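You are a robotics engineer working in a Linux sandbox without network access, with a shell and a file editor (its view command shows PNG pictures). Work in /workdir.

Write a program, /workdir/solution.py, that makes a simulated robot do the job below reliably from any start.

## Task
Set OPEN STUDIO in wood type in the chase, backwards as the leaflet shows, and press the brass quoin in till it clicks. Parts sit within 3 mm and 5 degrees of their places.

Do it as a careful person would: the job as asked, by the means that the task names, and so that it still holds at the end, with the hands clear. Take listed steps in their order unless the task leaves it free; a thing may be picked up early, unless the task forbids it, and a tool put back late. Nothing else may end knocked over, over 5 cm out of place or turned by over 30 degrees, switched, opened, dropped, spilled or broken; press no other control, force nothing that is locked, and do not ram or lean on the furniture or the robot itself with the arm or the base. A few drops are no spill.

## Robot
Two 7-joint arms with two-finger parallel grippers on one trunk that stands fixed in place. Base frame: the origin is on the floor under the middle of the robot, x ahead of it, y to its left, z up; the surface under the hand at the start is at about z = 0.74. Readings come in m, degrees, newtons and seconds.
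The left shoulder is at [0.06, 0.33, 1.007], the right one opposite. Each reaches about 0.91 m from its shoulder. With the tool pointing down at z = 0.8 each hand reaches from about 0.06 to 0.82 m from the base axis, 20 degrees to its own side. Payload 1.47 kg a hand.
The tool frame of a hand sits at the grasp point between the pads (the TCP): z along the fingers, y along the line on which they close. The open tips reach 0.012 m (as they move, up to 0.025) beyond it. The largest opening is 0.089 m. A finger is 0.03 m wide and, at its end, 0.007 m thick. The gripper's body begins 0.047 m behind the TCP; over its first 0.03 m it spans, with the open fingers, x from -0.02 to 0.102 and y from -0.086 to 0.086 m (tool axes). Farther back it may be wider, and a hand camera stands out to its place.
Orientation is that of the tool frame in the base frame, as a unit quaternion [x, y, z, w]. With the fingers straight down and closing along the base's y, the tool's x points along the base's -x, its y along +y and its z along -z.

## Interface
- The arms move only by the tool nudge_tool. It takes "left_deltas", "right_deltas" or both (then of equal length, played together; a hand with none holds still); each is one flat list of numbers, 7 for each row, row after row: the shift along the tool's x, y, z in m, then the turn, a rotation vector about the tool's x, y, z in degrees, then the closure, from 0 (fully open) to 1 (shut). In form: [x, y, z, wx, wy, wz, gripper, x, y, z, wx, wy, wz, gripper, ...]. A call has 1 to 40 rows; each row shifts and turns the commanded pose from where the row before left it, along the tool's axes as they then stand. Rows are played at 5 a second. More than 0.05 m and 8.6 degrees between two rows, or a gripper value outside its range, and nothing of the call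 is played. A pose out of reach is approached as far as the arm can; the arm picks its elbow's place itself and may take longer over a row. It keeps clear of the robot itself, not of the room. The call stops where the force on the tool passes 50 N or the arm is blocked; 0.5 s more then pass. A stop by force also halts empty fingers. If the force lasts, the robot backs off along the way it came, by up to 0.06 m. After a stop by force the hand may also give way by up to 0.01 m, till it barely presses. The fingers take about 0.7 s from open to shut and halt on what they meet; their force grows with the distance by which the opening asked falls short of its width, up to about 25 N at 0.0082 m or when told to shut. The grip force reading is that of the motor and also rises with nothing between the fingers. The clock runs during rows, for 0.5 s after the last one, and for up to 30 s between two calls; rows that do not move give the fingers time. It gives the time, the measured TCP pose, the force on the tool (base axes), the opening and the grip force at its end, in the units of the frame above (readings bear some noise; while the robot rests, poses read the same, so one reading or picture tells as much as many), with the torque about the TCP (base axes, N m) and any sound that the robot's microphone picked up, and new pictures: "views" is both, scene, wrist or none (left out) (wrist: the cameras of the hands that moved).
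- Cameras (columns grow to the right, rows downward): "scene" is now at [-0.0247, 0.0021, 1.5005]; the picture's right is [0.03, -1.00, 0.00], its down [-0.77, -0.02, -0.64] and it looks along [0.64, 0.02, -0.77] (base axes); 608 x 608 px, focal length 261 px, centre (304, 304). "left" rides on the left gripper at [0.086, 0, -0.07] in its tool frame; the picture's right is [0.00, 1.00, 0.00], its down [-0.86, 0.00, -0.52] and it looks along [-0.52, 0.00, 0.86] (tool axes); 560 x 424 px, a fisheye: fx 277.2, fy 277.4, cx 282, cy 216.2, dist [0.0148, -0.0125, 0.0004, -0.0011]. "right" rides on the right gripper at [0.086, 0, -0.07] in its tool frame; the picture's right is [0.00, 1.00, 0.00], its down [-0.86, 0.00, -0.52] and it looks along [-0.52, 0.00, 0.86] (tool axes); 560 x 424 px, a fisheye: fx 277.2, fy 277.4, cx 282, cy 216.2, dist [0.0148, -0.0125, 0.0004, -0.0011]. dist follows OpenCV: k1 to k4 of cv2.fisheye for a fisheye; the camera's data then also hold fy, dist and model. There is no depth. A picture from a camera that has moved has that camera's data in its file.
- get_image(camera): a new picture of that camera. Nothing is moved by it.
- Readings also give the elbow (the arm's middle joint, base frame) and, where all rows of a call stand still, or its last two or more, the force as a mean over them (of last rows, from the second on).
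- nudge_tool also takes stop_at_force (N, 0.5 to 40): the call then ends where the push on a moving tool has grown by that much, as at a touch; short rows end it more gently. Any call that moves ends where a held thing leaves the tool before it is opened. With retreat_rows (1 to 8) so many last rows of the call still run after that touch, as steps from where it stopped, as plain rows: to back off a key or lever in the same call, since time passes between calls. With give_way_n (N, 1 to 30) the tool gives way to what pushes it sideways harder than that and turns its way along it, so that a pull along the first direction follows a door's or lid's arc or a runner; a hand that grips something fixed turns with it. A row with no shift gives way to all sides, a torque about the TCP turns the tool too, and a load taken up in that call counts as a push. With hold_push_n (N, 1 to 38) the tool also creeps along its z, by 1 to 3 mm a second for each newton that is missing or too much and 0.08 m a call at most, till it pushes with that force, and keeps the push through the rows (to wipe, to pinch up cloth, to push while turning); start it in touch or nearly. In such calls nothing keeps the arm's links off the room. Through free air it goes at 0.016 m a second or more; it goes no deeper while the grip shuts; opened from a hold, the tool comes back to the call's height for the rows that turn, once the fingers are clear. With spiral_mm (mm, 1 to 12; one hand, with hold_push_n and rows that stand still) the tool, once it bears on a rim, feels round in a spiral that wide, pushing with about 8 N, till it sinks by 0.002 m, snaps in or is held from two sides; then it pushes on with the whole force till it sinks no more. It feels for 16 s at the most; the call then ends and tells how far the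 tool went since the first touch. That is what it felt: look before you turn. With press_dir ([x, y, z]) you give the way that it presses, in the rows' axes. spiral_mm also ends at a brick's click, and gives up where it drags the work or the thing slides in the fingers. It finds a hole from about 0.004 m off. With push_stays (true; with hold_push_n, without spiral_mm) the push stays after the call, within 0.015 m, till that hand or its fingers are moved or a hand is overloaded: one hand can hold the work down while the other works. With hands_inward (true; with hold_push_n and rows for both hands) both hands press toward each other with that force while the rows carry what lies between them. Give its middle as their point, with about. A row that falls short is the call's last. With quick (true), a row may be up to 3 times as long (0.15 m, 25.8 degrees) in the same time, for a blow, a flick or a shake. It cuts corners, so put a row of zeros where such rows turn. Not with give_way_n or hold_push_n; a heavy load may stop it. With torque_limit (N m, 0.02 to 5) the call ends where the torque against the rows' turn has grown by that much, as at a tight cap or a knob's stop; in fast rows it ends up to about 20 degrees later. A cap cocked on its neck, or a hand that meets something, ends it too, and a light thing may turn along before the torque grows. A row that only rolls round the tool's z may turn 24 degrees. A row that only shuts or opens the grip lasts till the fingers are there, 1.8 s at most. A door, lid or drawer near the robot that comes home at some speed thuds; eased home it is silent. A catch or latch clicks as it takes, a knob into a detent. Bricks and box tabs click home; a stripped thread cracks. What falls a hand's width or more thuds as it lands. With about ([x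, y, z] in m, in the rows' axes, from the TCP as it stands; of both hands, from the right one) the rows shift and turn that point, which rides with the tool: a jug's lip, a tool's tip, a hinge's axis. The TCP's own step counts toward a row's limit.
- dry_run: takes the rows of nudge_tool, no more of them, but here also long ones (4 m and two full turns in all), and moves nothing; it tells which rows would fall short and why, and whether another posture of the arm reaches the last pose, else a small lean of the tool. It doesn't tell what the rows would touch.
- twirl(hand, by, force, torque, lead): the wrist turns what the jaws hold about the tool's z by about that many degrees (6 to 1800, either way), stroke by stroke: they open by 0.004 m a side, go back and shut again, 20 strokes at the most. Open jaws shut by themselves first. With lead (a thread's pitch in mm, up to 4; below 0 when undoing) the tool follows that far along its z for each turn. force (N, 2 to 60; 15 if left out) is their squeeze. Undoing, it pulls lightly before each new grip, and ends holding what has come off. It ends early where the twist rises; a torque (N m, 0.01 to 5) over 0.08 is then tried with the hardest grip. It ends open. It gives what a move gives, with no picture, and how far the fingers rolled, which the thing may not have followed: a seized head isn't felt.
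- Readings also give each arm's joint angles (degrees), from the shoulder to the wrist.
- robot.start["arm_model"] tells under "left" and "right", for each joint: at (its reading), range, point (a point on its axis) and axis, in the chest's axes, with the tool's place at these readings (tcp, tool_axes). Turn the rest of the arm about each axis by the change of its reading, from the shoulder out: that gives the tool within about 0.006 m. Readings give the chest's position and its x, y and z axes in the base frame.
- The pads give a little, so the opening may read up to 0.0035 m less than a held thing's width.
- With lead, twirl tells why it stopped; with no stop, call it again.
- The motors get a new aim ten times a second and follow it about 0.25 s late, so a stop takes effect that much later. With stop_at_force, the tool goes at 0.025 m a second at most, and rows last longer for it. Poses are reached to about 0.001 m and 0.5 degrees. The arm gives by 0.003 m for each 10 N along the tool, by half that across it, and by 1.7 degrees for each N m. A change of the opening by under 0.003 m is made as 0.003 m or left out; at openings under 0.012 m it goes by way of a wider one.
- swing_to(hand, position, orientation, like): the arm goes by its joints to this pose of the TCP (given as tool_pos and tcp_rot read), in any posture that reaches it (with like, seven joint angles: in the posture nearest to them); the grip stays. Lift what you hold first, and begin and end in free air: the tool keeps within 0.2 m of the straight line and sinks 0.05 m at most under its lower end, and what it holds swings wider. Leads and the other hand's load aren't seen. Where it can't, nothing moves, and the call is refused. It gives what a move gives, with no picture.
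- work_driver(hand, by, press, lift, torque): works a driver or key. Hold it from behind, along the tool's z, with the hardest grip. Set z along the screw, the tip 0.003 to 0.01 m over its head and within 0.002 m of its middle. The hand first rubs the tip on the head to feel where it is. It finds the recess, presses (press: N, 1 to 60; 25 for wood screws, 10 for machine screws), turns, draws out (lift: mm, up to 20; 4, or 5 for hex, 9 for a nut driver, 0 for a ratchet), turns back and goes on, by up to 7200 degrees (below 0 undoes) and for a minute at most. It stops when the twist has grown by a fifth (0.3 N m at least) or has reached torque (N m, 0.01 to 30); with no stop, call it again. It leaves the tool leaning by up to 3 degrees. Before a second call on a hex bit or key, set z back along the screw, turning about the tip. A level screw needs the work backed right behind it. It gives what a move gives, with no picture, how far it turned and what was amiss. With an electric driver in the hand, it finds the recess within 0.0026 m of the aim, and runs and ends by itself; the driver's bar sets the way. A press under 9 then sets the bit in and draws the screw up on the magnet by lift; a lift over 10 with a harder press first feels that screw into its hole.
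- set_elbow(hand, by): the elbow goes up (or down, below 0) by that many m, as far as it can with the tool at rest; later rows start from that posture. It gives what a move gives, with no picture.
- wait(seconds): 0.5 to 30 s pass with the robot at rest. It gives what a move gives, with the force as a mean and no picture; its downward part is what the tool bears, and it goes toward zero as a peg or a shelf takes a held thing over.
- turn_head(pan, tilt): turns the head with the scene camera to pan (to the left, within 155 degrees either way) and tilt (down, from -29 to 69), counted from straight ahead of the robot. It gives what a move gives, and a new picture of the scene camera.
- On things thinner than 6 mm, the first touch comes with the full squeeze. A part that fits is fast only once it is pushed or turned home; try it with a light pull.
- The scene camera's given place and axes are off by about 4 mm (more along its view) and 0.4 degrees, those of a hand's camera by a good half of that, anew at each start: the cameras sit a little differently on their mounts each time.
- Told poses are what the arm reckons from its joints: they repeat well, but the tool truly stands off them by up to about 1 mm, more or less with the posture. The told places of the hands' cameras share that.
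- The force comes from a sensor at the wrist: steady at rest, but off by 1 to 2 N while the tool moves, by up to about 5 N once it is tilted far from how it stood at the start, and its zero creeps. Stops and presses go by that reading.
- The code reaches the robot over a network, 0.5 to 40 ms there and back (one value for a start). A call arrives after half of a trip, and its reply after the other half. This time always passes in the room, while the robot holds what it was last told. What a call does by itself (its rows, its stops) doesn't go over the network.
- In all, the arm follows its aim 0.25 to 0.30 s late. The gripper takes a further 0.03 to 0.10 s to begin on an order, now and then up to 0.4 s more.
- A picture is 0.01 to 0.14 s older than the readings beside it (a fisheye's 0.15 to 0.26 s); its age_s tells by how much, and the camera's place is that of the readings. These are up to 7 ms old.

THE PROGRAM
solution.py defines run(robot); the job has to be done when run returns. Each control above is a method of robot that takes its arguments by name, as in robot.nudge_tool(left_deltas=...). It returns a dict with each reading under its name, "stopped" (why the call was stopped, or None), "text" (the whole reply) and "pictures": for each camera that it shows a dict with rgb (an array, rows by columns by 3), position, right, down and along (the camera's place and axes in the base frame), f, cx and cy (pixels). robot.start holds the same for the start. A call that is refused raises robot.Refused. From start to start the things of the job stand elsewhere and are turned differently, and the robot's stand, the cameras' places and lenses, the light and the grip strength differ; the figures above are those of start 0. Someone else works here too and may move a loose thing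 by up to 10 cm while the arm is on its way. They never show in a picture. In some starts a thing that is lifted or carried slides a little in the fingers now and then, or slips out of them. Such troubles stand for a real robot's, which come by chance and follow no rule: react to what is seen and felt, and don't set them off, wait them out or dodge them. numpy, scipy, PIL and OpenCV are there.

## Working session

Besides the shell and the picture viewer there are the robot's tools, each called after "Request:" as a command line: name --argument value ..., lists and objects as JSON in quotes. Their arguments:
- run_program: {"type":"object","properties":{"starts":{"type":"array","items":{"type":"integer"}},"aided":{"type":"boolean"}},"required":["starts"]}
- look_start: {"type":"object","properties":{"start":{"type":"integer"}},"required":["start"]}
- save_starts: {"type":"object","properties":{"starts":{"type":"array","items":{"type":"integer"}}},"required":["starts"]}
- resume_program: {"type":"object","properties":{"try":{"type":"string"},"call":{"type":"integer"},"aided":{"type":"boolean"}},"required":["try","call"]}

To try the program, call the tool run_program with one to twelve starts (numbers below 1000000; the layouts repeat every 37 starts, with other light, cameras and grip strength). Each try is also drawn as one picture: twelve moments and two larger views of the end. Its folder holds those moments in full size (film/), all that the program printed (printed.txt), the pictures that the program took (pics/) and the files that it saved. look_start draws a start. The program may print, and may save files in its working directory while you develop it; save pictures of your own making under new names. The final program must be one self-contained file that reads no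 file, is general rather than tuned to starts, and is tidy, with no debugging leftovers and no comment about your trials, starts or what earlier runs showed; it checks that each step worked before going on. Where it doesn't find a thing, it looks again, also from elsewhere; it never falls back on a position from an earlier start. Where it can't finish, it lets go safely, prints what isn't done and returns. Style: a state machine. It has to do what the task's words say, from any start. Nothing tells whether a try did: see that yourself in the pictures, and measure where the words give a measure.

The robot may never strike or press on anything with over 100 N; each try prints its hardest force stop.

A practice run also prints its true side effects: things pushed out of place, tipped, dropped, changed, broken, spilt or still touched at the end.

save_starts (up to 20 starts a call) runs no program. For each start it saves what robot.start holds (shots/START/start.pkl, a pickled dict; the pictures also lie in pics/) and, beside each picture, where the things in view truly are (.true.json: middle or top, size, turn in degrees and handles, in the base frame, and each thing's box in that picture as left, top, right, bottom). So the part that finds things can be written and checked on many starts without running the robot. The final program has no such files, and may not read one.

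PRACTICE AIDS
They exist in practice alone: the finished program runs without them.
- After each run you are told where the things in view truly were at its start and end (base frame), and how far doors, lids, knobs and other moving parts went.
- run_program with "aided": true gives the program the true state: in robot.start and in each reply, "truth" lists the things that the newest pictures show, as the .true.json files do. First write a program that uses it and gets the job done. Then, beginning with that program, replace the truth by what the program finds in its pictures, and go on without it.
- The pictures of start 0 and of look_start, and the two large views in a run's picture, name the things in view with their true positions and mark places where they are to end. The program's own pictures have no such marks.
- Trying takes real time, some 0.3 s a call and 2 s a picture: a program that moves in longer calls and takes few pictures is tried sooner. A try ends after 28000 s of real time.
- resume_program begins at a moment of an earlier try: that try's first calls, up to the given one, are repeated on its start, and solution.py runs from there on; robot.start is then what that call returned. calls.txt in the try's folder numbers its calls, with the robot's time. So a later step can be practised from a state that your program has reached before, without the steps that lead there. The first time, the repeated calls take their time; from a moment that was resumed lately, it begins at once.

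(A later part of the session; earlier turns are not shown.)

```bash
cd /workdir; cat src/f_arm.py src/g_plan.py
```

```text
# ---------------------------------------------------------------- the arms

FINGERS_DOWN = np.diag([-1.0, 1.0, -1.0])
LONGEST_STRETCH = 0.634
CAMERA_MOUNT = Pose((0.0856, 0, -0.069), turn((0, 1, 0), -31.15) @ turn(UP, 90))


def tool_axes(yaw, lean=0.0, roll=0.0):
    """Tool axes; yaw is where its camera looks, and lean tips the fingers that way."""
    return Rotation.from_euler('ZYX', [yaw, -lean, roll], degrees=True).as_matrix() @ FINGERS_DOWN


def tool_angles(R):
    return Rotation.from_matrix(R @ FINGERS_DOWN).as_euler('ZYX', degrees=True) * (1, -1, 1)


def hand_boxes(inner, outer):
    """Middles and half sizes (tool frame) of boxes round the hand, as its fingers go between two openings."""
    tip, y = tip_reach(inner), outer / 2
    spans = [((-0.017, -y - 0.03, -0.047), (0.017, y + 0.03, tip - PAD_LENGTH)),
             ((-0.025, -0.091, -0.077), (0.107, 0.091, -0.042)),
             ((-0.048, -0.080, -0.150), (0.120, 0.080, -0.077)),
             ((-0.055, -0.055, -0.300), (0.055, 0.055, -0.150))]
    for s in (-1, 1):
        spans += [((-FINGER_WIDTH / 2, s * inner / 2, tip - PAD_LENGTH), (FINGER_WIDTH / 2, s * (y + FINGER_TIP), tip)),
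                  ((-0.009, s * inner / 2, tip - PAD_LENGTH), (0.009, s * (y + FINGER_BACK), tip - 6 * MM))]
    low, high = np.array(spans).transpose(1, 0, 2)
    return (low + high) / 2, np.abs(high - low) / 2


def clearance(places, axes, hand, boxes):
    """For many poses of the tool, at least how far the hand's boxes stay from the given ones."""
    middles, halves = hand
    least = np.full(len(places), np.inf)
    for pose, half in boxes:
        relative = axes.transpose(0, 2, 1) @ pose.R
        apart = np.einsum('ni,nij->nj', pose.p - places, axes)[:, None] - middles
        by_hand = np.abs(apart) - halves - (np.abs(relative) @ half)[:, None]
        by_box = np.abs(apart @ relative) - half - halves @ np.abs(relative)
        least = np.minimum(least, np.maximum(by_hand, by_box).max(2).min(1))
    return least


def lowest(places, axes, hand):
    """The height of the hand's lowest point."""
    middles, halves = hand
    return places[..., 2] + (axes[..., 2, :] @ middles.T - np.abs(axes[..., 2, :]) @ halves.T).min(-1)


def stacked(poses):
    return np.array([pose.p for pose in poses]), np.array([pose.R for pose in poses])


def line(start, end, step):
    """Poses from start (left out) to end, no more than a step or 4 degrees apart."""
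    spin = Rotation.from_matrix(end.R @ start.R.T).as_rotvec()
    count = int(max(np.linalg.norm(end.p - start.p) / step, np.degrees(np.linalg.norm(spin)) / 4)) + 1
    return [Pose(start.p + t * (end.p - start.p), Rotation.from_rotvec(t * spin).as_matrix() @ start.R)
            for t in np.arange(1, count + 1) / count]


class Arm:
    """One arm: its readings, what it can reach, and its moves."""

    def __init__(self, robot, name):
        self.robot, self.name = robot, name
        self.side = 1 if name == 'left' else -1
        self.shoulder = np.array(robot.start['chest position']) + (0.06, 0.33 * self.side, 0)
        place = self.shoulder + (0.30, 0.12 * self.side, 0.043)
        self.rest = Pose(place, tool_axes(self.bearing(place) + 60 * self.side))
        self.mount = CAMERA_MOUNT
        self.closure = 0.0
        self.clicks = 0
        self.read(robot.start)

    def read(self, reply):
        self.reply = reply
        self.pose = Pose(reply[self.name + '_tool_pos'], Rotation.from_quat(reply[self.name + '_tcp_rot']).as_matrix())
        self.gap = reply[self.name + '_finger_gap']
        self.swivel, self.roll = reply[self.name + '_joint angles'][2::4]
        self.clicks += len(re.findall(r'heard:.*(?:snap|click)', reply.get('text', '')))

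    def bearing(self, place):
        return np.degrees(np.arctan2(place[1] - self.shoulder[1], place[0] - self.shoulder[0]))

    def stretch(self, places, axes):
        """The distance from shoulder to wrist, and the angle that the last joint has left to its stop."""
        back = np.einsum('...i,...ij->...j', self.shoulder - places, axes) + (0, 0, 0.247)
        across = np.hypot(back[..., 0], back[..., 1])
        return np.hypot(back[..., 2], across - 0.076), np.degrees(np.arccos(back[..., 0] / across))

    def strain(self, places, axes):
        """A cost for holding the tool at poses; infinite beyond reach."""
        stretch, spare = self.stretch(places, axes)
        cost = 25 * np.maximum(stretch - 0.59, 0) + 10 * np.maximum(0.26 - stretch, 0) + 0.03 * np.maximum(35 - spare, 0)
        return np.where((stretch < LONGEST_STRETCH) & (stretch > 0.17) & (spare > 14), cost, np.inf)

    def angles_at(self, pose):
        """The tool's angles, with the yaw counted as the last joint has to turn for it."""
        angles, bearing = tool_angles(pose.R), self.bearing(pose.p)
        if pose is self.pose:
            angles[0] += 360 * round((bearing + self.side * (self.roll + 180) - angles[0]) / 360)
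        else:
            angles[0] = bearing + self.side * (self.side * (angles[0] - bearing) % 360)
        return angles

    def route(self, start, end, hand, floor, wall, corners=(), step=0.04):
        """Poses from start to end that keep the hand above a floor and off a box.

        They pass the corners if these are in reach, and the hand turns nearer in if it must.
        """
        first, last = self.angles_at(start), self.angles_at(end)
        room = min(0.02, clearance(*stacked([start, end]), hand, [wall]).min() - 0.002)
        routes = []
        for via, pull in itertools.product((corners, ()), (0, 0.04, 0.08, 0.13, 0.2)):
            inward = [p - pull * unit((p - self.shoulder) * (1, 0.4, 0)) for p in (start.p, end.p)]
            turning = np.array([inward[0], *via, inward[1]])
            gone = np.cumsum([0, *np.linalg.norm(np.diff(turning, axis=0), axis=1) + 1e-6])
            stops = [(start.p, first), *zip(turning, first + np.outer(gone / gone[-1], last - first)), (end.p, last)]
            poses = []
            for (p, a), (q, b) in zip(stops, stops[1:]):
                count = int(np.ceil(max(np.linalg.norm(q - p) / step, np.abs(b - a).sum() / 8) - 1e-6))
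                poses += [Pose(p + t * (q - p), tool_axes(*(a + t * (b - a)))) for t in np.arange(1, count + 1) / count]
            poses = [pose.shifted(UP * max(0, floor - lowest(pose.p, pose.R, hand))) for pose in poses[:-1]] + [end]
            places, axes = stacked(poses)
            fault = (max(room - clearance(places, axes, hand, [wall]).min(), 0)
                     + max(self.stretch(places, axes)[0].max() - LONGEST_STRETCH - 0.002, 0))
            if fault == 0:
                return poses
            routes.append((fault, poses))
        return min(routes, key=lambda route: route[0])[1]

    def rows(self, poses, split=True):
        """The rows that take the tool from where it is through the poses."""
        rows, here = [], self.pose
        for pose in poses:
            far = np.linalg.norm(pose.p - here.p) > 0.049 or np.trace(here.R.T @ pose.R) < 2.979
            for there in line(here, pose, 0.04) if far and split else [pose]:
                spin = Rotation.from_matrix(here.R.T @ there.R).as_rotvec(degrees=True)
                rows.append([float(v) for v in (*here.to_local(there.p), *spin, self.closure)])
                here = there
        return rows

    def can_follow(self, poses):
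        """Whether the robot reckons that the arm can go through the poses."""
        every = -(-len(poses) // 38)
        rows = self.rows(poses[every - 1:-1:every] + poses[-1:], split=False)
        try:
            return 'fall short' not in self.robot.dry_run(**{self.name + '_deltas': sum(rows, [])})['text']
        except self.robot.Refused:
            return True

    def follow(self, poses, opening=None, look=False, **options):
        """Go through the poses. Tells whether the move ran to its end."""
        if opening is not None:
            self.closure = float(np.clip(1 - opening / FULL_GAP, 0, 1))
        if look:
            before = poses[-2] if len(poses) > 1 else self.pose
            poses = poses[:-1] + [Pose(0.25 * before.p + 0.75 * poses[-1].p, poses[-1].R)] + poses[-1:] * 3
        rows = self.rows(poses)
        while rows:
            now, rows = rows[:40], rows[40:]
            self.read(self.robot.nudge_tool(**{self.name + '_deltas': sum(now, [])},
                                            views='wrist' if look and not rows else 'none', **options))
            if self.reply['stopped']:
                return False
        return True

    def set_fingers(self, opening):
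        self.closure = float(np.clip(1 - opening / FULL_GAP, 0, 1))
        self.read(self.robot.nudge_tool(**{self.name + '_deltas': [0.0] * 6 + [self.closure]}, views='none'))

    def feel(self, shift, force):
        """Shift the tool, slowly at the end, till it meets something. Tells whether it did."""
        end = self.pose.shifted(shift)
        near = end.shifted(-unit(shift) * min(8 * MM, np.linalg.norm(shift)))
        return not self.follow(line(self.pose, near, 1.2 * MM) + line(near, end, 0.6 * MM), stop_at_force=force)

    def swing_to_rest(self):
        """Go to the resting place with the elbow up, whatever the posture was."""
        try:
            self.read(self.robot.swing_to(hand=self.name, position=self.rest.p.tolist(),
                                          orientation=Rotation.from_matrix(self.rest.R).as_quat().tolist(),
                                          like=[-self.side * float(self.bearing(self.rest.p)), -30, 0, 130, 0, 70, -120]))
        except self.robot.Refused:
            self.follow([self.rest])

    def shot(self):
        """The picture that came with the last move, or a new one, and the tool's pose for it."""
        if self.name not in self.reply.get('pictures', {}) or self.reply['stopped']:
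            self.follow([self.pose], look=True)
        return self.reply['pictures'][self.name], self.pose


# ---------------------------------------------------------------- planning

@functools.lru_cache(None)
def grips(kind, closing):
    """Ways to hold a part across one of its axes: the tool's places and axes in the part's frame, and a cost."""
    shape = SHAPES[kind]
    across, other, high = np.eye(3)[[(0, 1, 2), (1, 0, 2), (2, 0, 1)][closing], ]
    side, top, foot = shape.half @ other, shape.half @ high - shape.relief * high[2], -shape.half @ high
    offsets = np.arange(-7, 8) * 8 * MM if kind == 'stick' else np.arange(-9, 10) * 2 * MM
    angle, offset, height = (v.ravel() for v in np.meshgrid(
        np.arange(-180, 180, 7.5), offsets, np.arange(top - 1 * MM, foot, -1.5 * MM)))
    down = turn(across, angle) @ -high
    edge = np.cross(across, down)
    tips = np.outer(offset, other) + np.outer(height, high)
    x, z = (v.ravel() * MM for v in np.meshgrid(np.arange(-14, 15, 2), np.arange(0.25, 14, 0.5)))
    aside, up = ((tips @ way)[:, None] + np.outer(edge @ way, x) - np.outer(down @ way, z) for way in (other, high))
    touching = (np.abs(aside) < side) & (up > foot) & (up < top)
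    bite = touching.sum(1) / (min(FINGER_WIDTH, 2 * side) / MM)
    lopsided = np.abs((aside * touching).sum(1)) / np.maximum(touching.sum(1), 1) / MM
    cost = (0.35 * np.maximum(9 - bite, 0) + 4 * np.maximum(4.5 - bite, 0) + 0.04 * np.abs(bite - 12.5)
            + 0.02 * lopsided + 0.01 * np.abs(offset) / MM + 0.05 * np.maximum(np.abs(offset) / MM - 30, 0))
    keep = bite > 3.4
    places = (tips - tip_reach(2 * shape.half[closing]) * down)[keep]
    axes = np.stack([edge, np.broadcast_to(across, edge.shape), down], -1)[keep]
    return np.vstack([places] * 2), np.vstack([axes, axes * (-1, -1, 1)]), np.tile(cost[keep], 2)


def setting_grips(kind):
    """The grips by which a part can go into the chase."""
    places, axes, cost = grips(kind, 1)
    upright = lean_of(axes) < 40
    return places[upright], axes[upright], cost[upright]


def carried(pose, places, axes):
    """Tool poses in the world, from poses in a part's frame."""
    return pose.to_world(places), pose.R @ axes


def lean_of(axes):
    return np.degrees(np.arccos(np.clip(-axes[..., 2, 2], -1, 1)))


class Plan:
    """One pick: the arm, its grip in the part's frame, the fingers' opening, and the part's goal.

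    The goal is the part's slot if final, else a place from which it's taken
    anew. The stance is how the part is turned as the fingers close on it.
    """

    def __init__(self, cost, arm, part, grip, opening, goal, final, stance=Pose((0, 0, 0))):
        self.cost, self.arm, self.part, self.grip, self.opening = cost, arm, part, grip, opening
        self.goal, self.final, self.stance = goal, final, stance
        self.width = 2 * np.abs(grip.R[:, 1]) @ part.shape.half

    @property
    def pick(self):
        return self.part.pose @ self.stance @ self.grip

    @property
    def hover(self):
        return self.pick @ Pose((0, 0, -0.06))

    @property
    def manner(self):
        """What sets this plan apart from others for the same part."""
        return self.arm.name, self.final, tuple(np.round(self.pick.R[:2, 1]))


class Planner:
    """Chooses arm and grip so that the hand reaches and touches nothing but the part."""

    RELEASE = 5 * MM

    def __init__(self, bench, arms):
        self.bench, self.arms = bench, arms

    def obstacles(self, near, but=None, in_forme=None):
        bench = self.bench
        leaflet, half = bench.leaflet_box()
        boxes = [part.box for part in bench.loose if part is not but] + bench.chase_boxes()
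        boxes += [part.box for part in bench.in_forme] if in_forme is None else in_forme
        boxes = [box for box in boxes if box_distance(near, box) < 0.22]
        return boxes + [bench.board_box(), (leaflet, half + 5 * MM),
                        (Pose((0, 0, bench.table_z - 1)), np.array([5, 5, 1]))]

    def reach_cost(self, arm, places, axes, rise=0.045):
        return np.maximum(arm.strain(places, axes), arm.strain(places + rise * UP, axes)) + 0.03 * lean_of(axes)

    def pick_costs(self, arm, part, width, places, axes, cost):
        """Add what it costs to take a part by these grips. Gives the costs and the fingers' openings."""
        places, axes = carried(part.pose, places, axes)
        hover = places - 0.06 * axes[:, :, 2]
        cost = np.where(lean_of(axes) < 62, cost + np.maximum(self.reach_cost(arm, places, axes),
                                                              arm.strain(hover, axes)), np.inf)
        fit_for = np.flatnonzero(np.isfinite(cost))
        boxes = self.obstacles(part.pose.p, but=part)
        extra, opening = np.full(len(cost), np.inf), np.zeros(len(cost))
        for spare, penalty in ((14 * MM, 0), (7 * MM, 0.8)):
            room = clearance(places[fit_for], axes[fit_for], hand_boxes(width, width + spare), boxes)
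            price = np.where(room > 1 * MM, penalty + 0.6 * np.maximum(3.5 - room / MM, 0), np.inf)
            better = fit_for[price < extra[fit_for]]
            extra[better], opening[better] = price[price < extra[fit_for]], width + spare
            fit_for = fit_for[price > 0.8]
        return cost + extra, opening

    # ---- straight into the slot

    def drops(self, slot, target, places, axes, spare, margin):
        """For each grip, the least height above the floor at which the part can be let go in its slot."""
        bench, width = self.bench, 2 * SHAPES[slot.kind].half[1]
        hand = hand_boxes(width, width + self.RELEASE)
        packed = [(bench.chase @ Pose(other.place), other.part.shape.half + (margin, min(margin, 0), 0))
                  for other in bench.slots if other.part]
        boxes = [box for box in self.obstacles(target.p, in_forme=packed) if box_distance(target.p, box) < 0.14]
        places, axes = carried(target, places, axes)
        drop, waiting = np.full(len(places), np.inf), np.arange(len(places))
        for height in np.arange(max(slot.drop - 2 * MM, 0.8 * MM), slot.drop + spare, 0.6 * MM):
            room = np.min([clearance(places[waiting] + bench.chase.R @ way + height * UP, axes[waiting], hand, boxes)
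                           for way in (0 * UP, -sum(slot.early + slot.late) * BACK_OFF)], 0)
            drop[waiting[room > 1.4 * MM]] = height
            waiting = waiting[room <= 1.4 * MM]
        return drop

    def targets(self, slot):
        """The pose in which a slot's part is let go; two if it looks the same either way round."""
        return [self.bench.chase @ Pose(slot.place - slot.short * AHEAD, turn(UP, yaw))
                for yaw in ((0, 180) if slot.kind in SAME_BOTH_WAYS else (0,))]

    def set_costs(self, arm, slot, target, places, axes, cost):
        """Add what it costs to set a part by these grips."""
        cost = cost + self.reach_cost(arm, *carried(target, places, axes), rise=0.035)
        chosen = np.flatnonzero(cost < min(cost.min() + 6, 99))
        drop = np.full(len(cost), np.inf)
        drop[chosen] = self.drops(slot, target, places[chosen], axes[chosen], 3 * MM, 1 * MM)
        return cost + 0.3 * (drop - slot.drop) / MM

    def direct(self, part, slot):
        """Plans that take a part straight to its slot."""
        places, axes, cost = setting_grips(part.kind)
        plans = []
        for arm in self.arms if part.pose.tilt < 50 else ():
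            pick, opening = self.pick_costs(arm, part, 2 * part.shape.half[1], places, axes, cost)
            for target in self.targets(slot):
                total = self.set_costs(arm, slot, target, places, axes, pick)
                for flip in (-1, 1):
                    k = np.where(axes[:, 1, 1] * flip > 0, total, np.inf).argmin()
                    if np.isfinite(total[k]) and axes[k, 1, 1] * flip > 0:
                        plans.append(Plan(total[k], arm, part, Pose(places[k], axes[k]), opening[k], target, True))
        return plans

    # ---- by way of a free spot

    def free_spots(self, part, slot):
        """Spots with room for a part, a cost for each, and the yaws in which it may lie there.

        A stick on its side can't be stood up in the fingers: it's laid over
        the board's near edge, from where it rolls a quarter turn onto the table.
        """
        bench, radius = self.bench, np.linalg.norm(part.shape.half[:2])
        on_edge = part.kind == 'stick' and part.pose.tilt > 45
        depths = [-BOARD_SIZE[1] / 2 - 2.5 * MM] if on_edge else np.arange(-0.33, 0.1, 0.03)
        spots = bench.board.to_world(np.stack(np.meshgrid(np.arange(-0.36, 0.37, 0.03), depths, [0]), -1).reshape(-1, 3))
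        if on_edge:
            room = np.minimum(bench.off_chase(spots), BOARD_SIZE[0] / 2 + 0.03 - np.abs(bench.board.to_local(spots)[:, 0]))
        else:
            spots[:, 2] = bench.ground_under(spots)
            room = np.minimum(np.abs(bench.off_board(spots)) + 0.02, bench.off_chase(spots))
        room -= radius
        for other in bench.loose:
            if other is not part:
                room = np.minimum(room, box_distance(spots, other.box) - min(radius, 0.03))
        keep = [k for k in np.flatnonzero(room > 0.03) if bench.is_bare(spots[k], radius + 0.02)]
        spots, room = spots[keep], room[keep]
        costs = []
        for arm in self.arms:
            setting = self.set_costs(arm, slot, self.targets(slot)[0], *setting_grips(slot.kind)).min()
            stretch = arm.stretch(spots + 0.07 * UP, FINGERS_DOWN)[0]
            costs.append(min(setting, 20) + 30 * np.maximum(stretch - 0.55, 0) + 20 * np.maximum(0.3 - stretch, 0))
        yaws = bench.board.yaw + np.arange(0, 360, 180 if on_edge else 20)
        return spots, np.min(costs, 0) + 25 * np.maximum(0.06 - room, 0), yaws

    def rests(self, arm, part, grip, posture, free_spots):
        """The best pose in which to lay a held part down, with its axes as in posture but for a yaw: (cost, pose)."""
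        spots, spot_costs, yaws = free_spots
        width = 2 * np.abs(grip.R[:, 1]) @ part.shape.half
        turned = turn(UP, yaws) @ posture
        height = np.abs(posture[2]) @ part.shape.half + 0.7 * MM
        which, way = (v.ravel() for v in np.meshgrid(np.arange(len(spots)), np.arange(len(turned))))
        places, axes = spots[which] + height * UP + turned[way] @ grip.p, turned[way] @ grip.R
        now = part.pose.R @ grip.R
        cost = (spot_costs[which] + self.reach_cost(arm, places, axes) + 2 * np.linalg.norm(places - part.pose.p, axis=1)
                + 0.1 * (3 - np.einsum('nij,ij->n', axes, now)))
        others = [other.box for other in self.bench.loose if other is not part]
        cost[clearance(spots[which] + height * UP, turned[way], (np.zeros((1, 3)), part.shape.half[None]), others) < 0.025] = np.inf
        for k in np.argsort(cost)[:60]:
            if np.isfinite(cost[k]) and clearance(places[[k]], axes[[k]], hand_boxes(width, width + 0.014),
                                                  self.obstacles(places[k], but=part))[0] > 2 * MM:
                return cost[k], Pose(spots[which[k]] + height * UP, turned[way[k]])
        return np.inf, None

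    @staticmethod
    def postures(part, closing):
        """Axes with which a part that is held across one of them may be laid down, and a cost for what it then needs."""
        up = part.pose.R[2]
        if abs(up[closing]) > 0.72 or part.shape.half[closing] > FULL_GAP / 2:
            return []
        if closing == 2:
            return [(max(FACES_UP[1:5], key=lambda R: R[2] @ up), 12)]
        rolls = [(roll, 0.05 * abs(roll)) for roll in (0, 10, -10, 20, -20)]
        if part.kind != 'stick' and up[2] < 0.7:
            rolls += [(side * roll, (3 if up[2] < -0.7 else 9) + 0.05 * (roll - 90) + 2 * (closing == 0))
                      for side in (-1, 1) for roll in (90, 100, 110)]
        if up[2] < -0.7:
            rolls.append((180, 12))
        return [(turn(np.eye(3)[closing], roll), cost) for roll, cost in rolls]

    @staticmethod
    def stances(part):
        """A stick can be taken with the hand tipped a little to either side of it, at a cost."""
        for roll in (0, 12, -12, 24, -24) if part.kind == 'stick' else (0,):
            R = turn(RIGHT, roll)
            up = part.pose.R[2]
            yield Pose(up * ((np.abs(up @ R) - np.abs(up)) @ part.shape.half), R), 0.15 * abs(roll)

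    def by_stages(self, part, slot):
        """Plans that lay a part down where it's easier to take, and face up if it can be done."""
        spots = self.free_spots(part, slot)
        plans = []
        for closing, arm, (stance, stance_cost) in itertools.product(range(3), self.arms, self.stances(part)):
            postures = self.postures(part, closing)
            if not postures or not len(spots[0]):
                continue
            places, axes, cost = grips(part.kind, closing)
            width = 2 * part.shape.half[closing]
            pick, opening = self.pick_costs(arm, part, width, *carried(stance, places, axes), cost + stance_cost)
            options = []
            for n, (R, posture_cost) in enumerate(postures):
                laid = carried(Pose(UP * (np.abs(R[2]) @ part.shape.half), R), places, axes)
                fine = (lowest(*laid, hand_boxes(width, width + 0.014)) > 2.5 * MM) & (lean_of(laid[1]) < 62)
                total = np.where(fine, pick + posture_cost, np.inf)
                for flip in (-1, 1):
                    ranked = np.where(axes[:, closing, 1] * flip > 0, total + 0.03 * lean_of(laid[1]), np.inf)
                    k = ranked.argmin()
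                    options.append((ranked[k], total[k], k, n))
            for rank, total, k, n in sorted(options)[:4]:
                if np.isfinite(rank):
                    grip = Pose(places[k], axes[k])
                    extra, rest = self.rests(arm, part, grip, postures[n][0], spots)
                    if rest is not None:
                        plans.append(Plan(total + extra + 5, arm, part, grip, opening[k], rest, False, stance))
        return plans

    def plans(self, parts, slot, good_enough):
        """Plans for filling a slot with one of the parts: by stages too, unless a direct one is good enough."""
        plans = [plan for part in parts for plan in self.direct(part, slot)]
        if min((plan.cost for plan in plans), default=np.inf) > good_enough:
            plans += [plan for part in parts for plan in self.by_stages(part, slot)]
        return plans
```

```bash
cd /workdir; sed -n 1,290p src/h_main.py
```

```text
# ------------------------------------------------------- the state machine

TOUCH = 2.5         # N; the chase slides at about twice that
OVER_WALL = CHASE_WALL + 1.5 * MM


class Compositor:
    """Each state is a method that does one step and returns the next state."""

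    def __init__(self, robot):
        self.robot = robot
        self.arms = [Arm(robot, 'left'), Arm(robot, 'right')]
        self.bench = self.planner = None
        self.busy = None            # the arm that is over the bench
        self.plan = None
        self.held = None            # the held part's pose in the tool's frame
        self.latest = None          # the slot that was filled last
        self.spot = None            # where to look for a part that has gone astray
        self.empty_spots = []       # where a close look didn't bear a part out
        self.surveys = 0
        self.tries = collections.Counter()
        self.trouble = None

    def run(self):
        state = self.find_chase
        while state:
            dbg_state(self, state)
            try:
                state = state()
            except self.robot.Refused as refusal:
                dbg('refused', str(refusal), show=True)
                state = self.after_refusal(state, refusal)
        print(f'Not done: {self.trouble}.' if self.trouble else 'The forme is set and the quoin has clicked.')

    def after_refusal(self, state, refusal):
        if state == self.withdraw:
            self.trouble = self.trouble or f'the hand could not be taken away ({refusal})'
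            return None
        if not self.surveys or self.too_often('refusal', 3):
            return self.stop(f'the robot refused a move ({refusal})')
        return self.set_aside if self.held else self.choose

    @property
    def locked(self):
        return any(arm.clicks for arm in self.arms)

    @property
    def slot(self):
        """The first empty slot."""
        return next((slot for slot in self.bench.slots if slot.part is None), None)

    def too_often(self, what, limit):
        """Count a try at something for the present slot."""
        self.tries[self.slot, what] += 1
        return self.tries[self.slot, what] > limit

    def stop(self, trouble):
        self.trouble = trouble
        return self.withdraw

    # ---- moving about

    def hand_of(self, arm):
        """The boxes of a hand, with what it holds."""
        middles, halves = hand_boxes(arm.gap, arm.gap)
        if self.held is None:
            return middles, halves
        return np.vstack([middles, self.held.p]), np.vstack([halves, np.abs(self.held.R) @ self.plan.part.shape.half])

    def way(self, arm, start, end, loaded=False):
        """The poses between two, high enough over the bench; slower, and round the forme, with a part in hand."""
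        bench, hand = self.bench, self.hand_of(arm)
        if loaded:
            return arm.route(start, end, hand, bench.chase.p[2] + 0.038, bench.leaflet_box(),
                             bench.way_round(start.p, end.p), step=0.022)
        return arm.route(start, end, hand, bench.chase.p[2] + 0.05, bench.leaflet_box())

    def travel(self, arm, end, opening=None, look=False):
        """Take a hand to a pose above the bench, with the other one out of the way."""
        self.make_way(arm)
        self.busy = arm
        return arm.follow(self.way(arm, arm.pose, end), opening, look)

    def make_way(self, arm=None):
        """Take the hand that is over the bench to its resting place, unless it's the given one."""
        if self.busy not in (None, arm):
            arm, self.busy = self.busy, None
            if not arm.follow(self.way(arm, arm.pose, arm.rest), FULL_GAP) or abs(arm.swivel) > 25:
                arm.swing_to_rest()

    def photo(self, arm, gap=None):
        picture = HandPicture(*arm.shot(), gap or arm.gap, arm.mount)
        self.bench.read_colours(picture)
        return picture

    def back_out(self, arm, look=False, aside=0.0):
        """Draw the fingers out along their length, then aside to bring the camera over the place."""
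        poses = [arm.pose @ Pose((0, 0, -d)) for d in (0.003, 0.012, 0.03, 0.058)]
        if aside:
            poses += line(poses[-1], poses[-1].shifted(0.015 * UP - aside * unit(arm.pose.R[:, 0] * (1, 1, 0))), 0.03)
        arm.follow(poses, look=look)

    def view_of(self, arm, spot, distance, side_on, slope):
        """A pose from which a hand's camera looks down at a spot, or None if there is none."""
        bearing = arm.bearing(spot)
        yaw = arm.side * side_on + (0 if -arm.side * bearing > 25 else bearing + 25 * arm.side)
        for tip in range(0, 55, 5):
            tipped = turn(turn(UP, bearing) @ -AHEAD, tip)
            R = tipped @ tool_axes(yaw)
            pose = Pose(spot - distance * tipped @ tool_axes(yaw, slope)[:, 2] - R @ arm.mount.p, R)
            pose = pose.shifted(UP * max(0, self.bench.chase.p[2] + 0.05 - lowest(pose.p, R, self.hand_of(arm))))
            if (np.isfinite(arm.strain(pose.p, R)) and arm.stretch(pose.p, R)[0] < 0.62
                    and clearance(*stacked([pose]), self.hand_of(arm), [self.bench.leaflet_box()])[0] > 0.03):
                return pose
        return None

    def shots(self, arm, views):
        """Take a picture from each view that there is."""
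        shots = []
        for pose in filter(None, views):
            self.travel(arm, pose, FULL_GAP, look=True)
            shots.append(arm.shot())
        return shots

    # ---- states: finding things

    def find_chase(self):
        for arm in self.arms:
            arm.swing_to_rest()
        for pan, tilt in ((0, 52), (20, 45), (-20, 45), (0, 65)):
            scene = [Picture(self.robot.turn_head(pan=pan, tilt=tilt)['pictures']['scene'])]
            match, chase = find_slab(scene, CHASE_OUTER, 0.762)
            if match > 0.6:
                board = find_slab(scene, BOARD_SIZE[:2], 0.752)[1]
                self.bench = Bench(chase.shifted(-0.006 * UP), board)
                self.planner = Planner(self.bench, self.arms)
                return self.survey
        return self.stop('the chase was not found')

    def survey(self):
        """Both hands photograph the bench, each time from other places."""
        bench, again = self.bench, self.surveys % 3
        self.surveys += 1
        depths = ((-0.125, 0.035), (-0.2, 0.09), (-0.26, -0.06))[again]
        widths = ((0.40, 0.24, 0.08), (0.48, 0.32, 0.16, 0), (0.44, 0.26, 0.08))[again]
        spots = [(x, depths[0]) for x in widths] + [(x, depths[1]) for x in widths[::-1]]
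        pictures = []
        for arm in sorted(self.arms, key=lambda arm: arm is not self.busy):
            shots = self.shots(arm, [self.view_of(arm, bench.board.to_world((-arm.side * x, y, 0)), 0.25,
                                                  (0, 130, 65)[again], 18) for x, y in spots])
            if self.surveys == 1:
                mount, support = find_mount(shots, arm.mount)
                arm.mount = mount if support > 0.4 else arm.mount
                dbg('mount', mount.p * 1000, support)
            pictures += [HandPicture(data, pose, FULL_GAP, arm.mount) for data, pose in shots]
        if not bench.measure_fixed_things(pictures):
            return self.stop('the chase or its board could not be measured') if self.too_often('chase', 2) else self.survey
        bench.loose = []
        bench.discover(pictures, fallen=self.surveys > 1)
        dbg('chase', bench.chase.p, 'found', ' '.join(part.kind + ('/%.0f' % part.pose.tilt if part.pose.tilt > 1 else '') for part in bench.loose), show=True)
        return self.choose

    def look_around(self):
        """Look at a spot from all sides, for a part that has gone astray there."""
        bench = self.bench
        spot = np.append(self.spot[:2], bench.board.p[2])
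        arm = min(self.arms, key=lambda arm: np.linalg.norm(spot - arm.shoulder) + 0.15 * (arm is not self.busy))
        shots = self.shots(arm, [self.view_of(arm, spot, 0.2, side_on, 32) for side_on in (15, 105, 195, 285)])
        pictures = [HandPicture(data, pose, FULL_GAP, arm.mount) for data, pose in shots]
        for picture in pictures:
            bench.read_colours(picture)
        if bench.off_chase(spot) < 0.04:
            if not bench.follow_chase(pictures) and not self.too_often('chase', 2):
                return self.survey
            for slot in bench.review_forme(pictures):
                slot.part = None
        bench.loose = [part for part in bench.loose if np.linalg.norm((part.pose.p - spot)[:2]) > 0.03]
        bench.forget_missing(pictures)
        bench.discover(pictures, fallen=True)
        dbg('around', len(pictures), ' '.join(part.kind + ('/%.0f' % part.pose.tilt if part.pose.tilt > 1 else '') for part in bench.loose), show=True)
        return self.choose

    def choose(self):
        """Plan the next pick."""
        slot, bench, planner = self.slot, self.bench, self.planner
        if bench.lost_chase:
            return self.survey
        if slot is None:
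            return self.press
        if self.too_often('plan', 20):
            return self.stop(f'the {slot.kind} could not be set')
        if self.busy and abs(self.busy.swivel) > 65:
            self.make_way()
        parts = [part for part in bench.loose if part.kind == slot.kind]
        if not parts and slot.kind in LETTER_WIDTHS:
            parts = [part for part in bench.loose if part.unreadable]
        if not parts:
            return self.stop(f'the {slot.kind} was not found') if self.too_often('survey', 3) else self.survey
        strays = [part for part in bench.loose if bench.off_chase(part.pose.p) < 0.01]
        parts = [part for part in parts if part in strays] or parts
        in_the_way = [part for part in strays if part not in parts]
        near = [part for part in bench.loose if part not in parts
                and min(box_distance(part.pose.p, other.box) for other in parts) < 0.06]
        self.plan = (self.best_plan([plan for part in in_the_way for plan in planner.by_stages(part, slot)])
                     or self.best_plan(planner.plans(parts, slot, 5 - self.tries[slot, 'plan'] // 4 * 5))
                     or self.best_plan([plan for part in near for plan in planner.by_stages(part, slot)]))
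        if self.plan is None and self.busy:
            self.make_way()
            return self.choose
        if self.plan is None:
            return self.stop(f'no way to take the {slot.kind}') if self.too_often('survey', 3) else self.survey
        dbg('plan', self.plan.part.kind, self.plan.arm.name, self.plan.cost, self.plan.part.pose.p, 'tool', tool_angles(self.plan.pick.R),
            'tip', self.plan.grip.to_world((0, 0, tip_reach(self.plan.width))) * 1000, '' if self.plan.final else 'rest', show=True)
        return self.approach

    def best_plan(self, plans):
        """The cheapest plan that the arm can follow. What has failed costs more, and so does one more stage."""
        def price(plan):
            return (plan.cost + 0.3 * (plan.arm is not self.busy) + 2 * self.tries[self.slot, plan.manner]
                    + 2 * self.tries[self.slot, 'stage'] * (not plan.final)
                    + 6 * sum(np.linalg.norm(spot - plan.part.pose.p) < 0.02 for spot in self.empty_spots))
        return next((plan for plan in sorted(plans, key=price)[:12] if self.in_reach(plan)), None)

    def in_reach(self, plan):
        arm, down = plan.arm, plan.goal @ plan.grip
        lifted, above = plan.pick.shifted(0.04 * UP), down.shifted(0.03 * UP)
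        self.make_way(arm)
        ok = arm.can_follow(self.way(arm, arm.pose, plan.hover) + [plan.pick] + self.way(arm, lifted, above, True) + [down])
        if not ok:
            dbg('not in reach', arm.name, tool_angles(plan.pick.R), tool_angles(down.R), show=True)
        return ok

    # ---- states: taking a part

    def approach(self):
        """Hover over the part and look at it again; it may have been moved."""
        plan, bench = self.plan, self.bench
        if not self.travel(plan.arm, plan.hover, plan.opening, look=True):
            dbg('stopped', plan.arm.reply['stopped'], show=True)
            return self.failed()
        picture = self.photo(plan.arm)
        before = plan.part
        part = bench.look_closer(before, picture)
        bench.forget_missing([picture])
        bench.discover([picture])
        if part is None:
            dbg('not there', show=True)
            self.spot = before.pose.p
            self.empty_spots.append(self.spot)
            return self.look_around
        if part.kind in SAME_BOTH_WAYS and part.pose.R[:, 1] @ before.pose.R[:, 1] < 0:
            part.pose = part.pose @ Pose((0, 0, 0), turn(UP, 180))
        plan.part = part
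        moved = before.pose.inverse() @ part.pose
        dbg('seen', part.kind, moved.p * 1000, moved.yaw, part.pose.tilt, part.colour, part.edges)
        room = clearance(*stacked([plan.pick]), hand_boxes(plan.width, plan.opening),
                         self.planner.obstacles(part.pose.p, but=part))[0]
        if part.kind != before.kind or np.linalg.norm(moved.p) > 0.008 or np.trace(moved.R) < 2.97 or room < 0.3 * MM:
            return self.choose
        return self.grip

    def failed(self):
        """Note that the plan didn't work, so that another gets its turn."""
        self.tries[self.slot, self.plan.manner] += 1
        return self.choose

    def grip(self):
        plan, arm = self.plan, self.plan.arm
        above = plan.pick @ Pose((0, 0, -0.025))
        arm.follow(line(arm.pose, above, 0.005) + line(above, plan.pick, 0.004) + [plan.pick], stop_at_force=5)
        dbg('at pick', plan.pick.to_local(arm.pose.p) * 1000, arm.reply['stopped'] or '')
        if np.linalg.norm(arm.pose.p - plan.pick.p) > 2.5 * MM:
            dbg('met something', plan.pick.to_local(arm.pose.p) * 1000, show=True)
            self.back_out(arm)
            return self.failed()
        arm.set_fingers(0)
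        dbg('gap', (arm.gap - plan.width) * 1000, arm.reply[arm.name + '_contact_force'])
        if not self.holding(arm):
            dbg('missed', arm.gap * 1000, show=True)
            arm.set_fingers(max(plan.opening, arm.gap + 0.006))
            self.back_out(arm)
            return self.failed()
        self.held = arm.pose.inverse() @ plan.part.pose @ plan.stance
        self.held.p[1] = 0
        self.spot = plan.part.pose.p
        self.bench.loose.remove(plan.part)
        if not arm.follow([arm.pose.shifted(d * UP) for d in (0.003, 0.012, 0.025, 0.04)]) or not self.holding(arm):
            return self.recover
```

```bash
cd /workdir; sed -n 291,520p src/h_main.py; sed -n 296,318p src/e_bench.py
```

```text
        return self.carry if plan.final else self.lay_down

    def holding(self, arm):
        return -5 * MM < arm.gap - self.plan.width < (4 if self.plan.final else 7) * MM

    def recover(self):
        """A move with a part in hand went wrong: lay the part down if it's still there, else look where it fell."""
        arm = self.plan.arm
        dbg('lost', arm.reply['stopped'], arm.gap, show=True)
        self.tries[self.slot, self.plan.manner] += 0.3
        arm.follow([arm.pose.shifted(0.005 * UP), arm.pose.shifted(0.02 * UP)])
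        if arm.gap > 6 * MM and not self.too_often('recover', 4):
            return self.set_aside
        self.held = None
        arm.follow([arm.pose], FULL_GAP)
        return self.look_around

    def bring(self, arm, poses, look=False):
        """Carry the part through poses. Tells whether it's still in hand at their end."""
        done = arm.follow(poses, look=look)
        self.spot = arm.pose.to_world(self.held.p)
        return done and self.holding(arm)

    # ---- states: putting a part down

    def lay_down(self):
        """Lay the part on a free spot, to take it anew from there."""
        plan, arm, bench = self.plan, self.plan.arm, self.bench
        down = plan.goal @ self.held.inverse()
        if not self.bring(arm, self.way(arm, arm.pose, down.shifted(0.04 * UP), True)):
            return self.recover
        near = down.shifted(0.014 * UP)
        arm.follow(line(arm.pose, near, 0.005) + line(near, down.shifted(-1.5 * MM * UP), 0.0015), stop_at_force=3)
        dbg('laid', (arm.pose.p - down.p) * 1000)
        arm.set_fingers(max(arm.gap, plan.width) + 0.014)
        self.held = None
        self.tries[self.slot, 'stage'] += 1
        self.back_out(arm, look=True)
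        expected = Part(plan.part.kind, bench.laid_flat(plan.part.shape, plan.goal, plan.goal.p + UP))
        bench.loose.append(expected)
        seen = bench.look_closer(expected, self.photo(arm))
        self.spot = expected.pose.p
        return self.look_around if seen is None or seen.unreadable else self.choose

    def set_aside(self):
        """The part can't be set as it's held: lay it down, to take it anew."""
        plan = self.plan
        posture = max(FACES_UP, key=lambda R: R[2] @ plan.goal.R[2])
        rest = self.planner.rests(plan.arm, plan.part, self.held.inverse(), posture,
                                  self.planner.free_spots(plan.part, self.slot))[1]
        plan.goal, plan.final = rest or plan.part.pose, False
        return self.lay_down

    def entry(self, target):
        """Where the part is lowered: off its slot by enough to pass the parts that are set."""
        bench, slot = self.bench, self.slot
        shape = (np.zeros((1, 3)), SHAPES[slot.kind].half[None])
        ways = np.array(slot.early + slot.late)
        offsets = sorted(itertools.product(BACK_OFF + np.arange(13) * MM, repeat=len(ways)), key=sum)
        places = target.p - np.array(offsets) @ ways @ bench.chase.R.T
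        room = clearance(places, np.array([target.R] * len(places)), shape, [part.box for part in bench.in_forme])
        return Pose(places[np.argmax(room > BACK_OFF - 0.8 * MM)], target.R)

    def carry(self):
        """Bring the part over its slot, and see there how it sits in the hand and where the chase is."""
        plan, arm, bench, slot = self.plan, self.plan.arm, self.bench, self.slot
        for attempt in range(5):
            plan.goal = max(self.planner.targets(slot), key=lambda pose: np.sum(pose.R * plan.goal.R))
            above = self.entry(plan.goal).shifted(0.029 * UP) @ self.held.inverse()
            off = arm.pose.inverse() @ above
            if attempt and np.linalg.norm(off.p) < 3 * MM and np.trace(off.R) > 2.997:
                return self.insert
            if attempt and not np.isfinite(self.drop()):
                break
            poses = line(arm.pose, above, 0.01) if attempt else self.way(arm, arm.pose, above, True)
            if not self.bring(arm, poses, look=True):
                return self.recover
            picture = self.photo(arm, plan.width)
            part = find_in_hand(slot.kind, arm.pose @ self.held, picture)
            change = self.held.inverse() @ arm.pose.inverse() @ part.pose
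            chase = bench.chase
            seen = bench.follow_chase([picture], [part.box])
            dbg('in hand', change.p * 1000, Rotation.from_matrix(change.R).as_rotvec(degrees=True), part.colour, part.edges,
                'chase', seen, chase.to_local(bench.chase.p)[:2] * 1000, bench.chase.yaw, show=not seen or not part.confirmed or np.linalg.norm(change.p) > 3 * MM)
            if not seen and not self.too_often('chase in sight', 1):
                bench.lost_chase = True
                return self.set_aside
            if part.edges > 0.4:
                self.held = arm.pose.inverse() @ part.pose
        self.failed()
        return self.set_aside

    def drop(self):
        """From what height the part can be let go in its slot, as it now sits in the hand."""
        grip = self.held.inverse()
        return self.planner.drops(self.slot, self.plan.goal, grip.p[None], grip.R[None], 5 * MM, -1.4 * MM)[0]

    def insert(self):
        """Lower the part beside its place and slide it home by feel."""
        plan, arm, slot = self.plan, self.plan.arm, self.slot
        grip, drop, self.spot = self.held.inverse(), self.drop(), plan.goal.p
        dbg('drop', drop * 1000, show=not np.isfinite(drop))
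        if not np.isfinite(drop):
            return self.set_aside
        first = self.entry(plan.goal).shifted(max(drop, OVER_WALL if slot.early else 0) * UP) @ grip
        level = Pose((*first.p[:2], arm.pose.p[2] - 1 * MM), first.R)
        home = plan.goal.shifted(drop * UP) @ grip
        free = self.lower(arm, [level] + line(level, first, 0.0025))
        if free and slot.early:
            self.slide(arm, home, slot.early)
            free = self.lower(arm, line(arm.pose, Pose((*arm.pose.p[:2], home.p[2]), home.R), 0.0015))
        if not self.holding(arm):
            return self.recover
        if not free:
            dbg('blocked', show=True)
            arm.follow([arm.pose.shifted(0.004 * UP), level])
            return self.set_aside if self.too_often('insert', 2) else self.carry
        self.slide(arm, home, slot.late)
        arm.set_fingers(plan.width + Planner.RELEASE)
        slot.part = Part(slot.kind, Pose((*arm.pose.to_world(self.held.p)[:2], plan.goal.p[2]), plan.goal.R))
        self.held, self.latest = None, slot
        return self.check if slot.kind == 'quoin' else self.push

    def lower(self, arm, poses):
        """Go down with care. Tells whether the hand got (nearly) all the way."""
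        free = arm.follow(poses + poses[-1:], stop_at_force=4)
        short = arm.pose.p[2] - poses[-1].p[2]
        dbg('lower', free, self.bench.chase.R.T @ (arm.pose.p - poses[-1].p) * 1000, show=not free)
        if not free and short < 2.5 * MM:
            arm.follow([arm.pose.shifted(0.8 * MM * UP)])
        return short < 2.5 * MM

    def slide(self, arm, home, ways, within=1.2 * MM, ease=0.7 * MM):
        """Move along each way till the hand is about home or gets no further, and ease off what lies ahead."""
        for way in ways:
            direction = self.bench.chase.R @ way
            for force in (TOUCH, 1.3 * TOUCH, 1.6 * TOUCH, 1.6 * TOUCH):
                before = (home.p - arm.pose.p) @ direction
                met = arm.feel(direction * (max(before, 0) + 1.2 * MM), force)
                dbg('slide', met, self.bench.chase.R.T @ (arm.pose.p - home.p) * 1000, arm.reply[arm.name + '_contact_force'])
                left = (home.p - arm.pose.p) @ direction
                if left < within or force > TOUCH and before - left < 0.7 * MM:
                    break
            if way is AHEAD:
                arm.follow([arm.pose.shifted(-ease * direction)] * 2)

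    def push(self):
        """Push the part up to its row with the back of the shut fingers; a leaning hand uses their low corner."""
        arm, chase, slot = self.plan.arm, self.bench.chase, self.latest
        part, R, ahead, start_gap = slot.part, arm.pose.R, chase.R @ AHEAD, 9 * MM
        lead = R @ (13 * MM * np.clip(-R[2, 0] / 0.6, -1, 1), 0, tip_reach(0))
        behind = part.pose.p - ahead * (part.shape.half[1] + FINGER_TIP + start_gap) - lead
        start = Pose(behind + UP * (chase.p[2] + OVER_WALL + 0.5 * MM - lowest(behind, R, hand_boxes(0, 0))), R)
        if arm.gap > 5 * MM:
            self.back_out(arm)
        arm.follow(line(arm.pose, start.shifted(0.028 * UP), 0.012), opening=0)
        arm.set_fingers(0)
        if self.lower(arm, line(arm.pose, start, 0.0035)):
            short = (chase.to_world(slot.place) - part.pose.p) @ ahead
            self.slide(arm, start.shifted(ahead * (start_gap + short)), [AHEAD], within=FINGER_BACK - FINGER_TIP, ease=2.5 * MM)
            part.pose = part.pose.shifted(ahead * short)
        return self.check

    def check(self):
        """Look whether the part stands in its place, and the others still in theirs."""
        arm, bench, slot = self.plan.arm, self.bench, self.latest
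        self.back_out(arm, look=True, aside=0.045)
        pictures = [self.photo(arm)]
        seen = bench.follow_chase(pictures)
        dbg('chase', seen, bench.chase.p[:2] * 1000, bench.chase.yaw)
        if not seen or bench.review_forme(pictures):
            return self.look_around
        if slot.kind != 'quoin' and not bench.is_home(slot) and not self.too_often('push', 2):
            return self.push
        return self.choose

    # ---- states: locking up

    def press(self):
        """Press the quoin down with the shut fingers till it clicks; if it doesn't, work it in between its ribs."""
        chase, slot, arm = self.bench.chase, self.bench.slots[-1], self.plan.arm
        if self.too_often('press', 4):
            return self.stop('the quoin did not click')
        top = slot.part.pose.p + slot.part.shape.half[2] * UP
        yaw = chase.yaw + (0 if (self.plan.goal @ self.plan.grip).R[:, 0] @ chase.R[:, 0] < 0 else 180)
        for tip in range(0, 35, 5):
            touch = Pose(top, turn(turn(UP, arm.bearing(top)) @ -AHEAD, tip) @ tool_axes(yaw)) @ Pose((0, 0, -tip_reach(0)))
            if arm.stretch(touch.p + 0.03 * UP, touch.R)[0] < 0.625:
                break
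        self.travel(arm, touch.shifted(0.035 * UP), 0)
        arm.set_fingers(0)
        for force, wiggle in ((22, 0), (32, 2.5 * MM)):
            if self.locked:
                break
            arm.follow(line(arm.pose, touch.shifted(0.012 * UP), 0.005))
            arm.feel(-0.015 * UP, 4)
            dbg('touch', (arm.pose.p - touch.p) * 1000, show=True)
            if wiggle:
                arm.follow([arm.pose.shifted(chase.R @ RIGHT * wiggle * np.sin(a)) for a in np.linspace(0, 2 * np.pi, 17)])
            arm.follow([arm.pose] * 14, hold_push_n=force, press_dir=(-UP @ arm.pose.R).tolist())
            dbg('push', force, (arm.pose.p - touch.p) * 1000, arm.reply[arm.name + '_contact_force'], arm.clicks, show=True)
        self.back_out(arm, look=True, aside=0.045)
        if self.locked:
            return self.proof
        self.spot, slot.part = top, None
        return self.look_around

    def proof(self):
        """Read the locked forme once more."""
        bench = self.bench
        pictures = [self.photo(self.busy)]
        bench.follow_chase(pictures)
        doubts = bench.review_forme(pictures)
        for slot in bench.slots:
            if slot in doubts or not bench.is_home(slot):
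                self.trouble = f'the {slot.kind} does not seem to sit in its place'
        return self.withdraw

    def withdraw(self):
        """Put down what is still held, and take the hand away."""
        if self.held:
            arm, self.held = self.plan.arm, None
            arm.feel(-0.1 * UP, 4)
            arm.set_fingers(arm.gap + 0.014)
            self.back_out(arm)
        self.make_way()


def run(robot):
    Compositor(dbg_robot(robot)).run()
        z = self.ground_under(pose.p) + np.abs(R[2]) @ shape.half
        return Pose(eye + (pose.p - eye) * (z - eye[2]) / (pose.p[2] - eye[2]), R)

    def could_rest(self, part):
        """Whether a slanting part has a step or another part to lean on."""
        points = part.pose.to_world(part.shape.edge)
        ground = self.ground_under(points)
        if any(box_distance(points, other.box).min() < 3 * MM for other in self.loose + self.in_forme
               if np.linalg.norm(other.pose.p - part.pose.p) > 0.012):
            return True
        return np.ptp(ground) > 3 * MM and abs(np.min(points[:, 2] - ground)) < 5 * MM

    def settle(self, kind, pose, pictures, boxes, reaches=(3, 2, 1.5, 1, 1)):
        """The part that the pictures show near a pose: lying flat, unless they clearly say otherwise."""
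        shape = SHAPES[kind]
        free = Part(kind, fit(shape, pose, pictures, FREE, reaches, boxes)).judge(pictures, boxes)
        free.evidence *= 0.9 if self.could_rest(free) else 0.6
        flats = [self.laid_flat(shape, start, pictures[0].camera.p) for start in (free.pose, pose)]
        if np.linalg.norm(flats[0].p - flats[1].p) < 1.5 * MM:
            del flats[1]
        flat = max((Part(kind, fit(shape, start, pictures, LEVEL, reaches[1:], boxes)).judge(pictures, boxes)
                    for start in flats), key=lambda part: part.merit)
        near = slant(free.pose.R) < 2.5 and np.linalg.norm(free.pose.p - flat.pose.p) < 2.5 * MM
```

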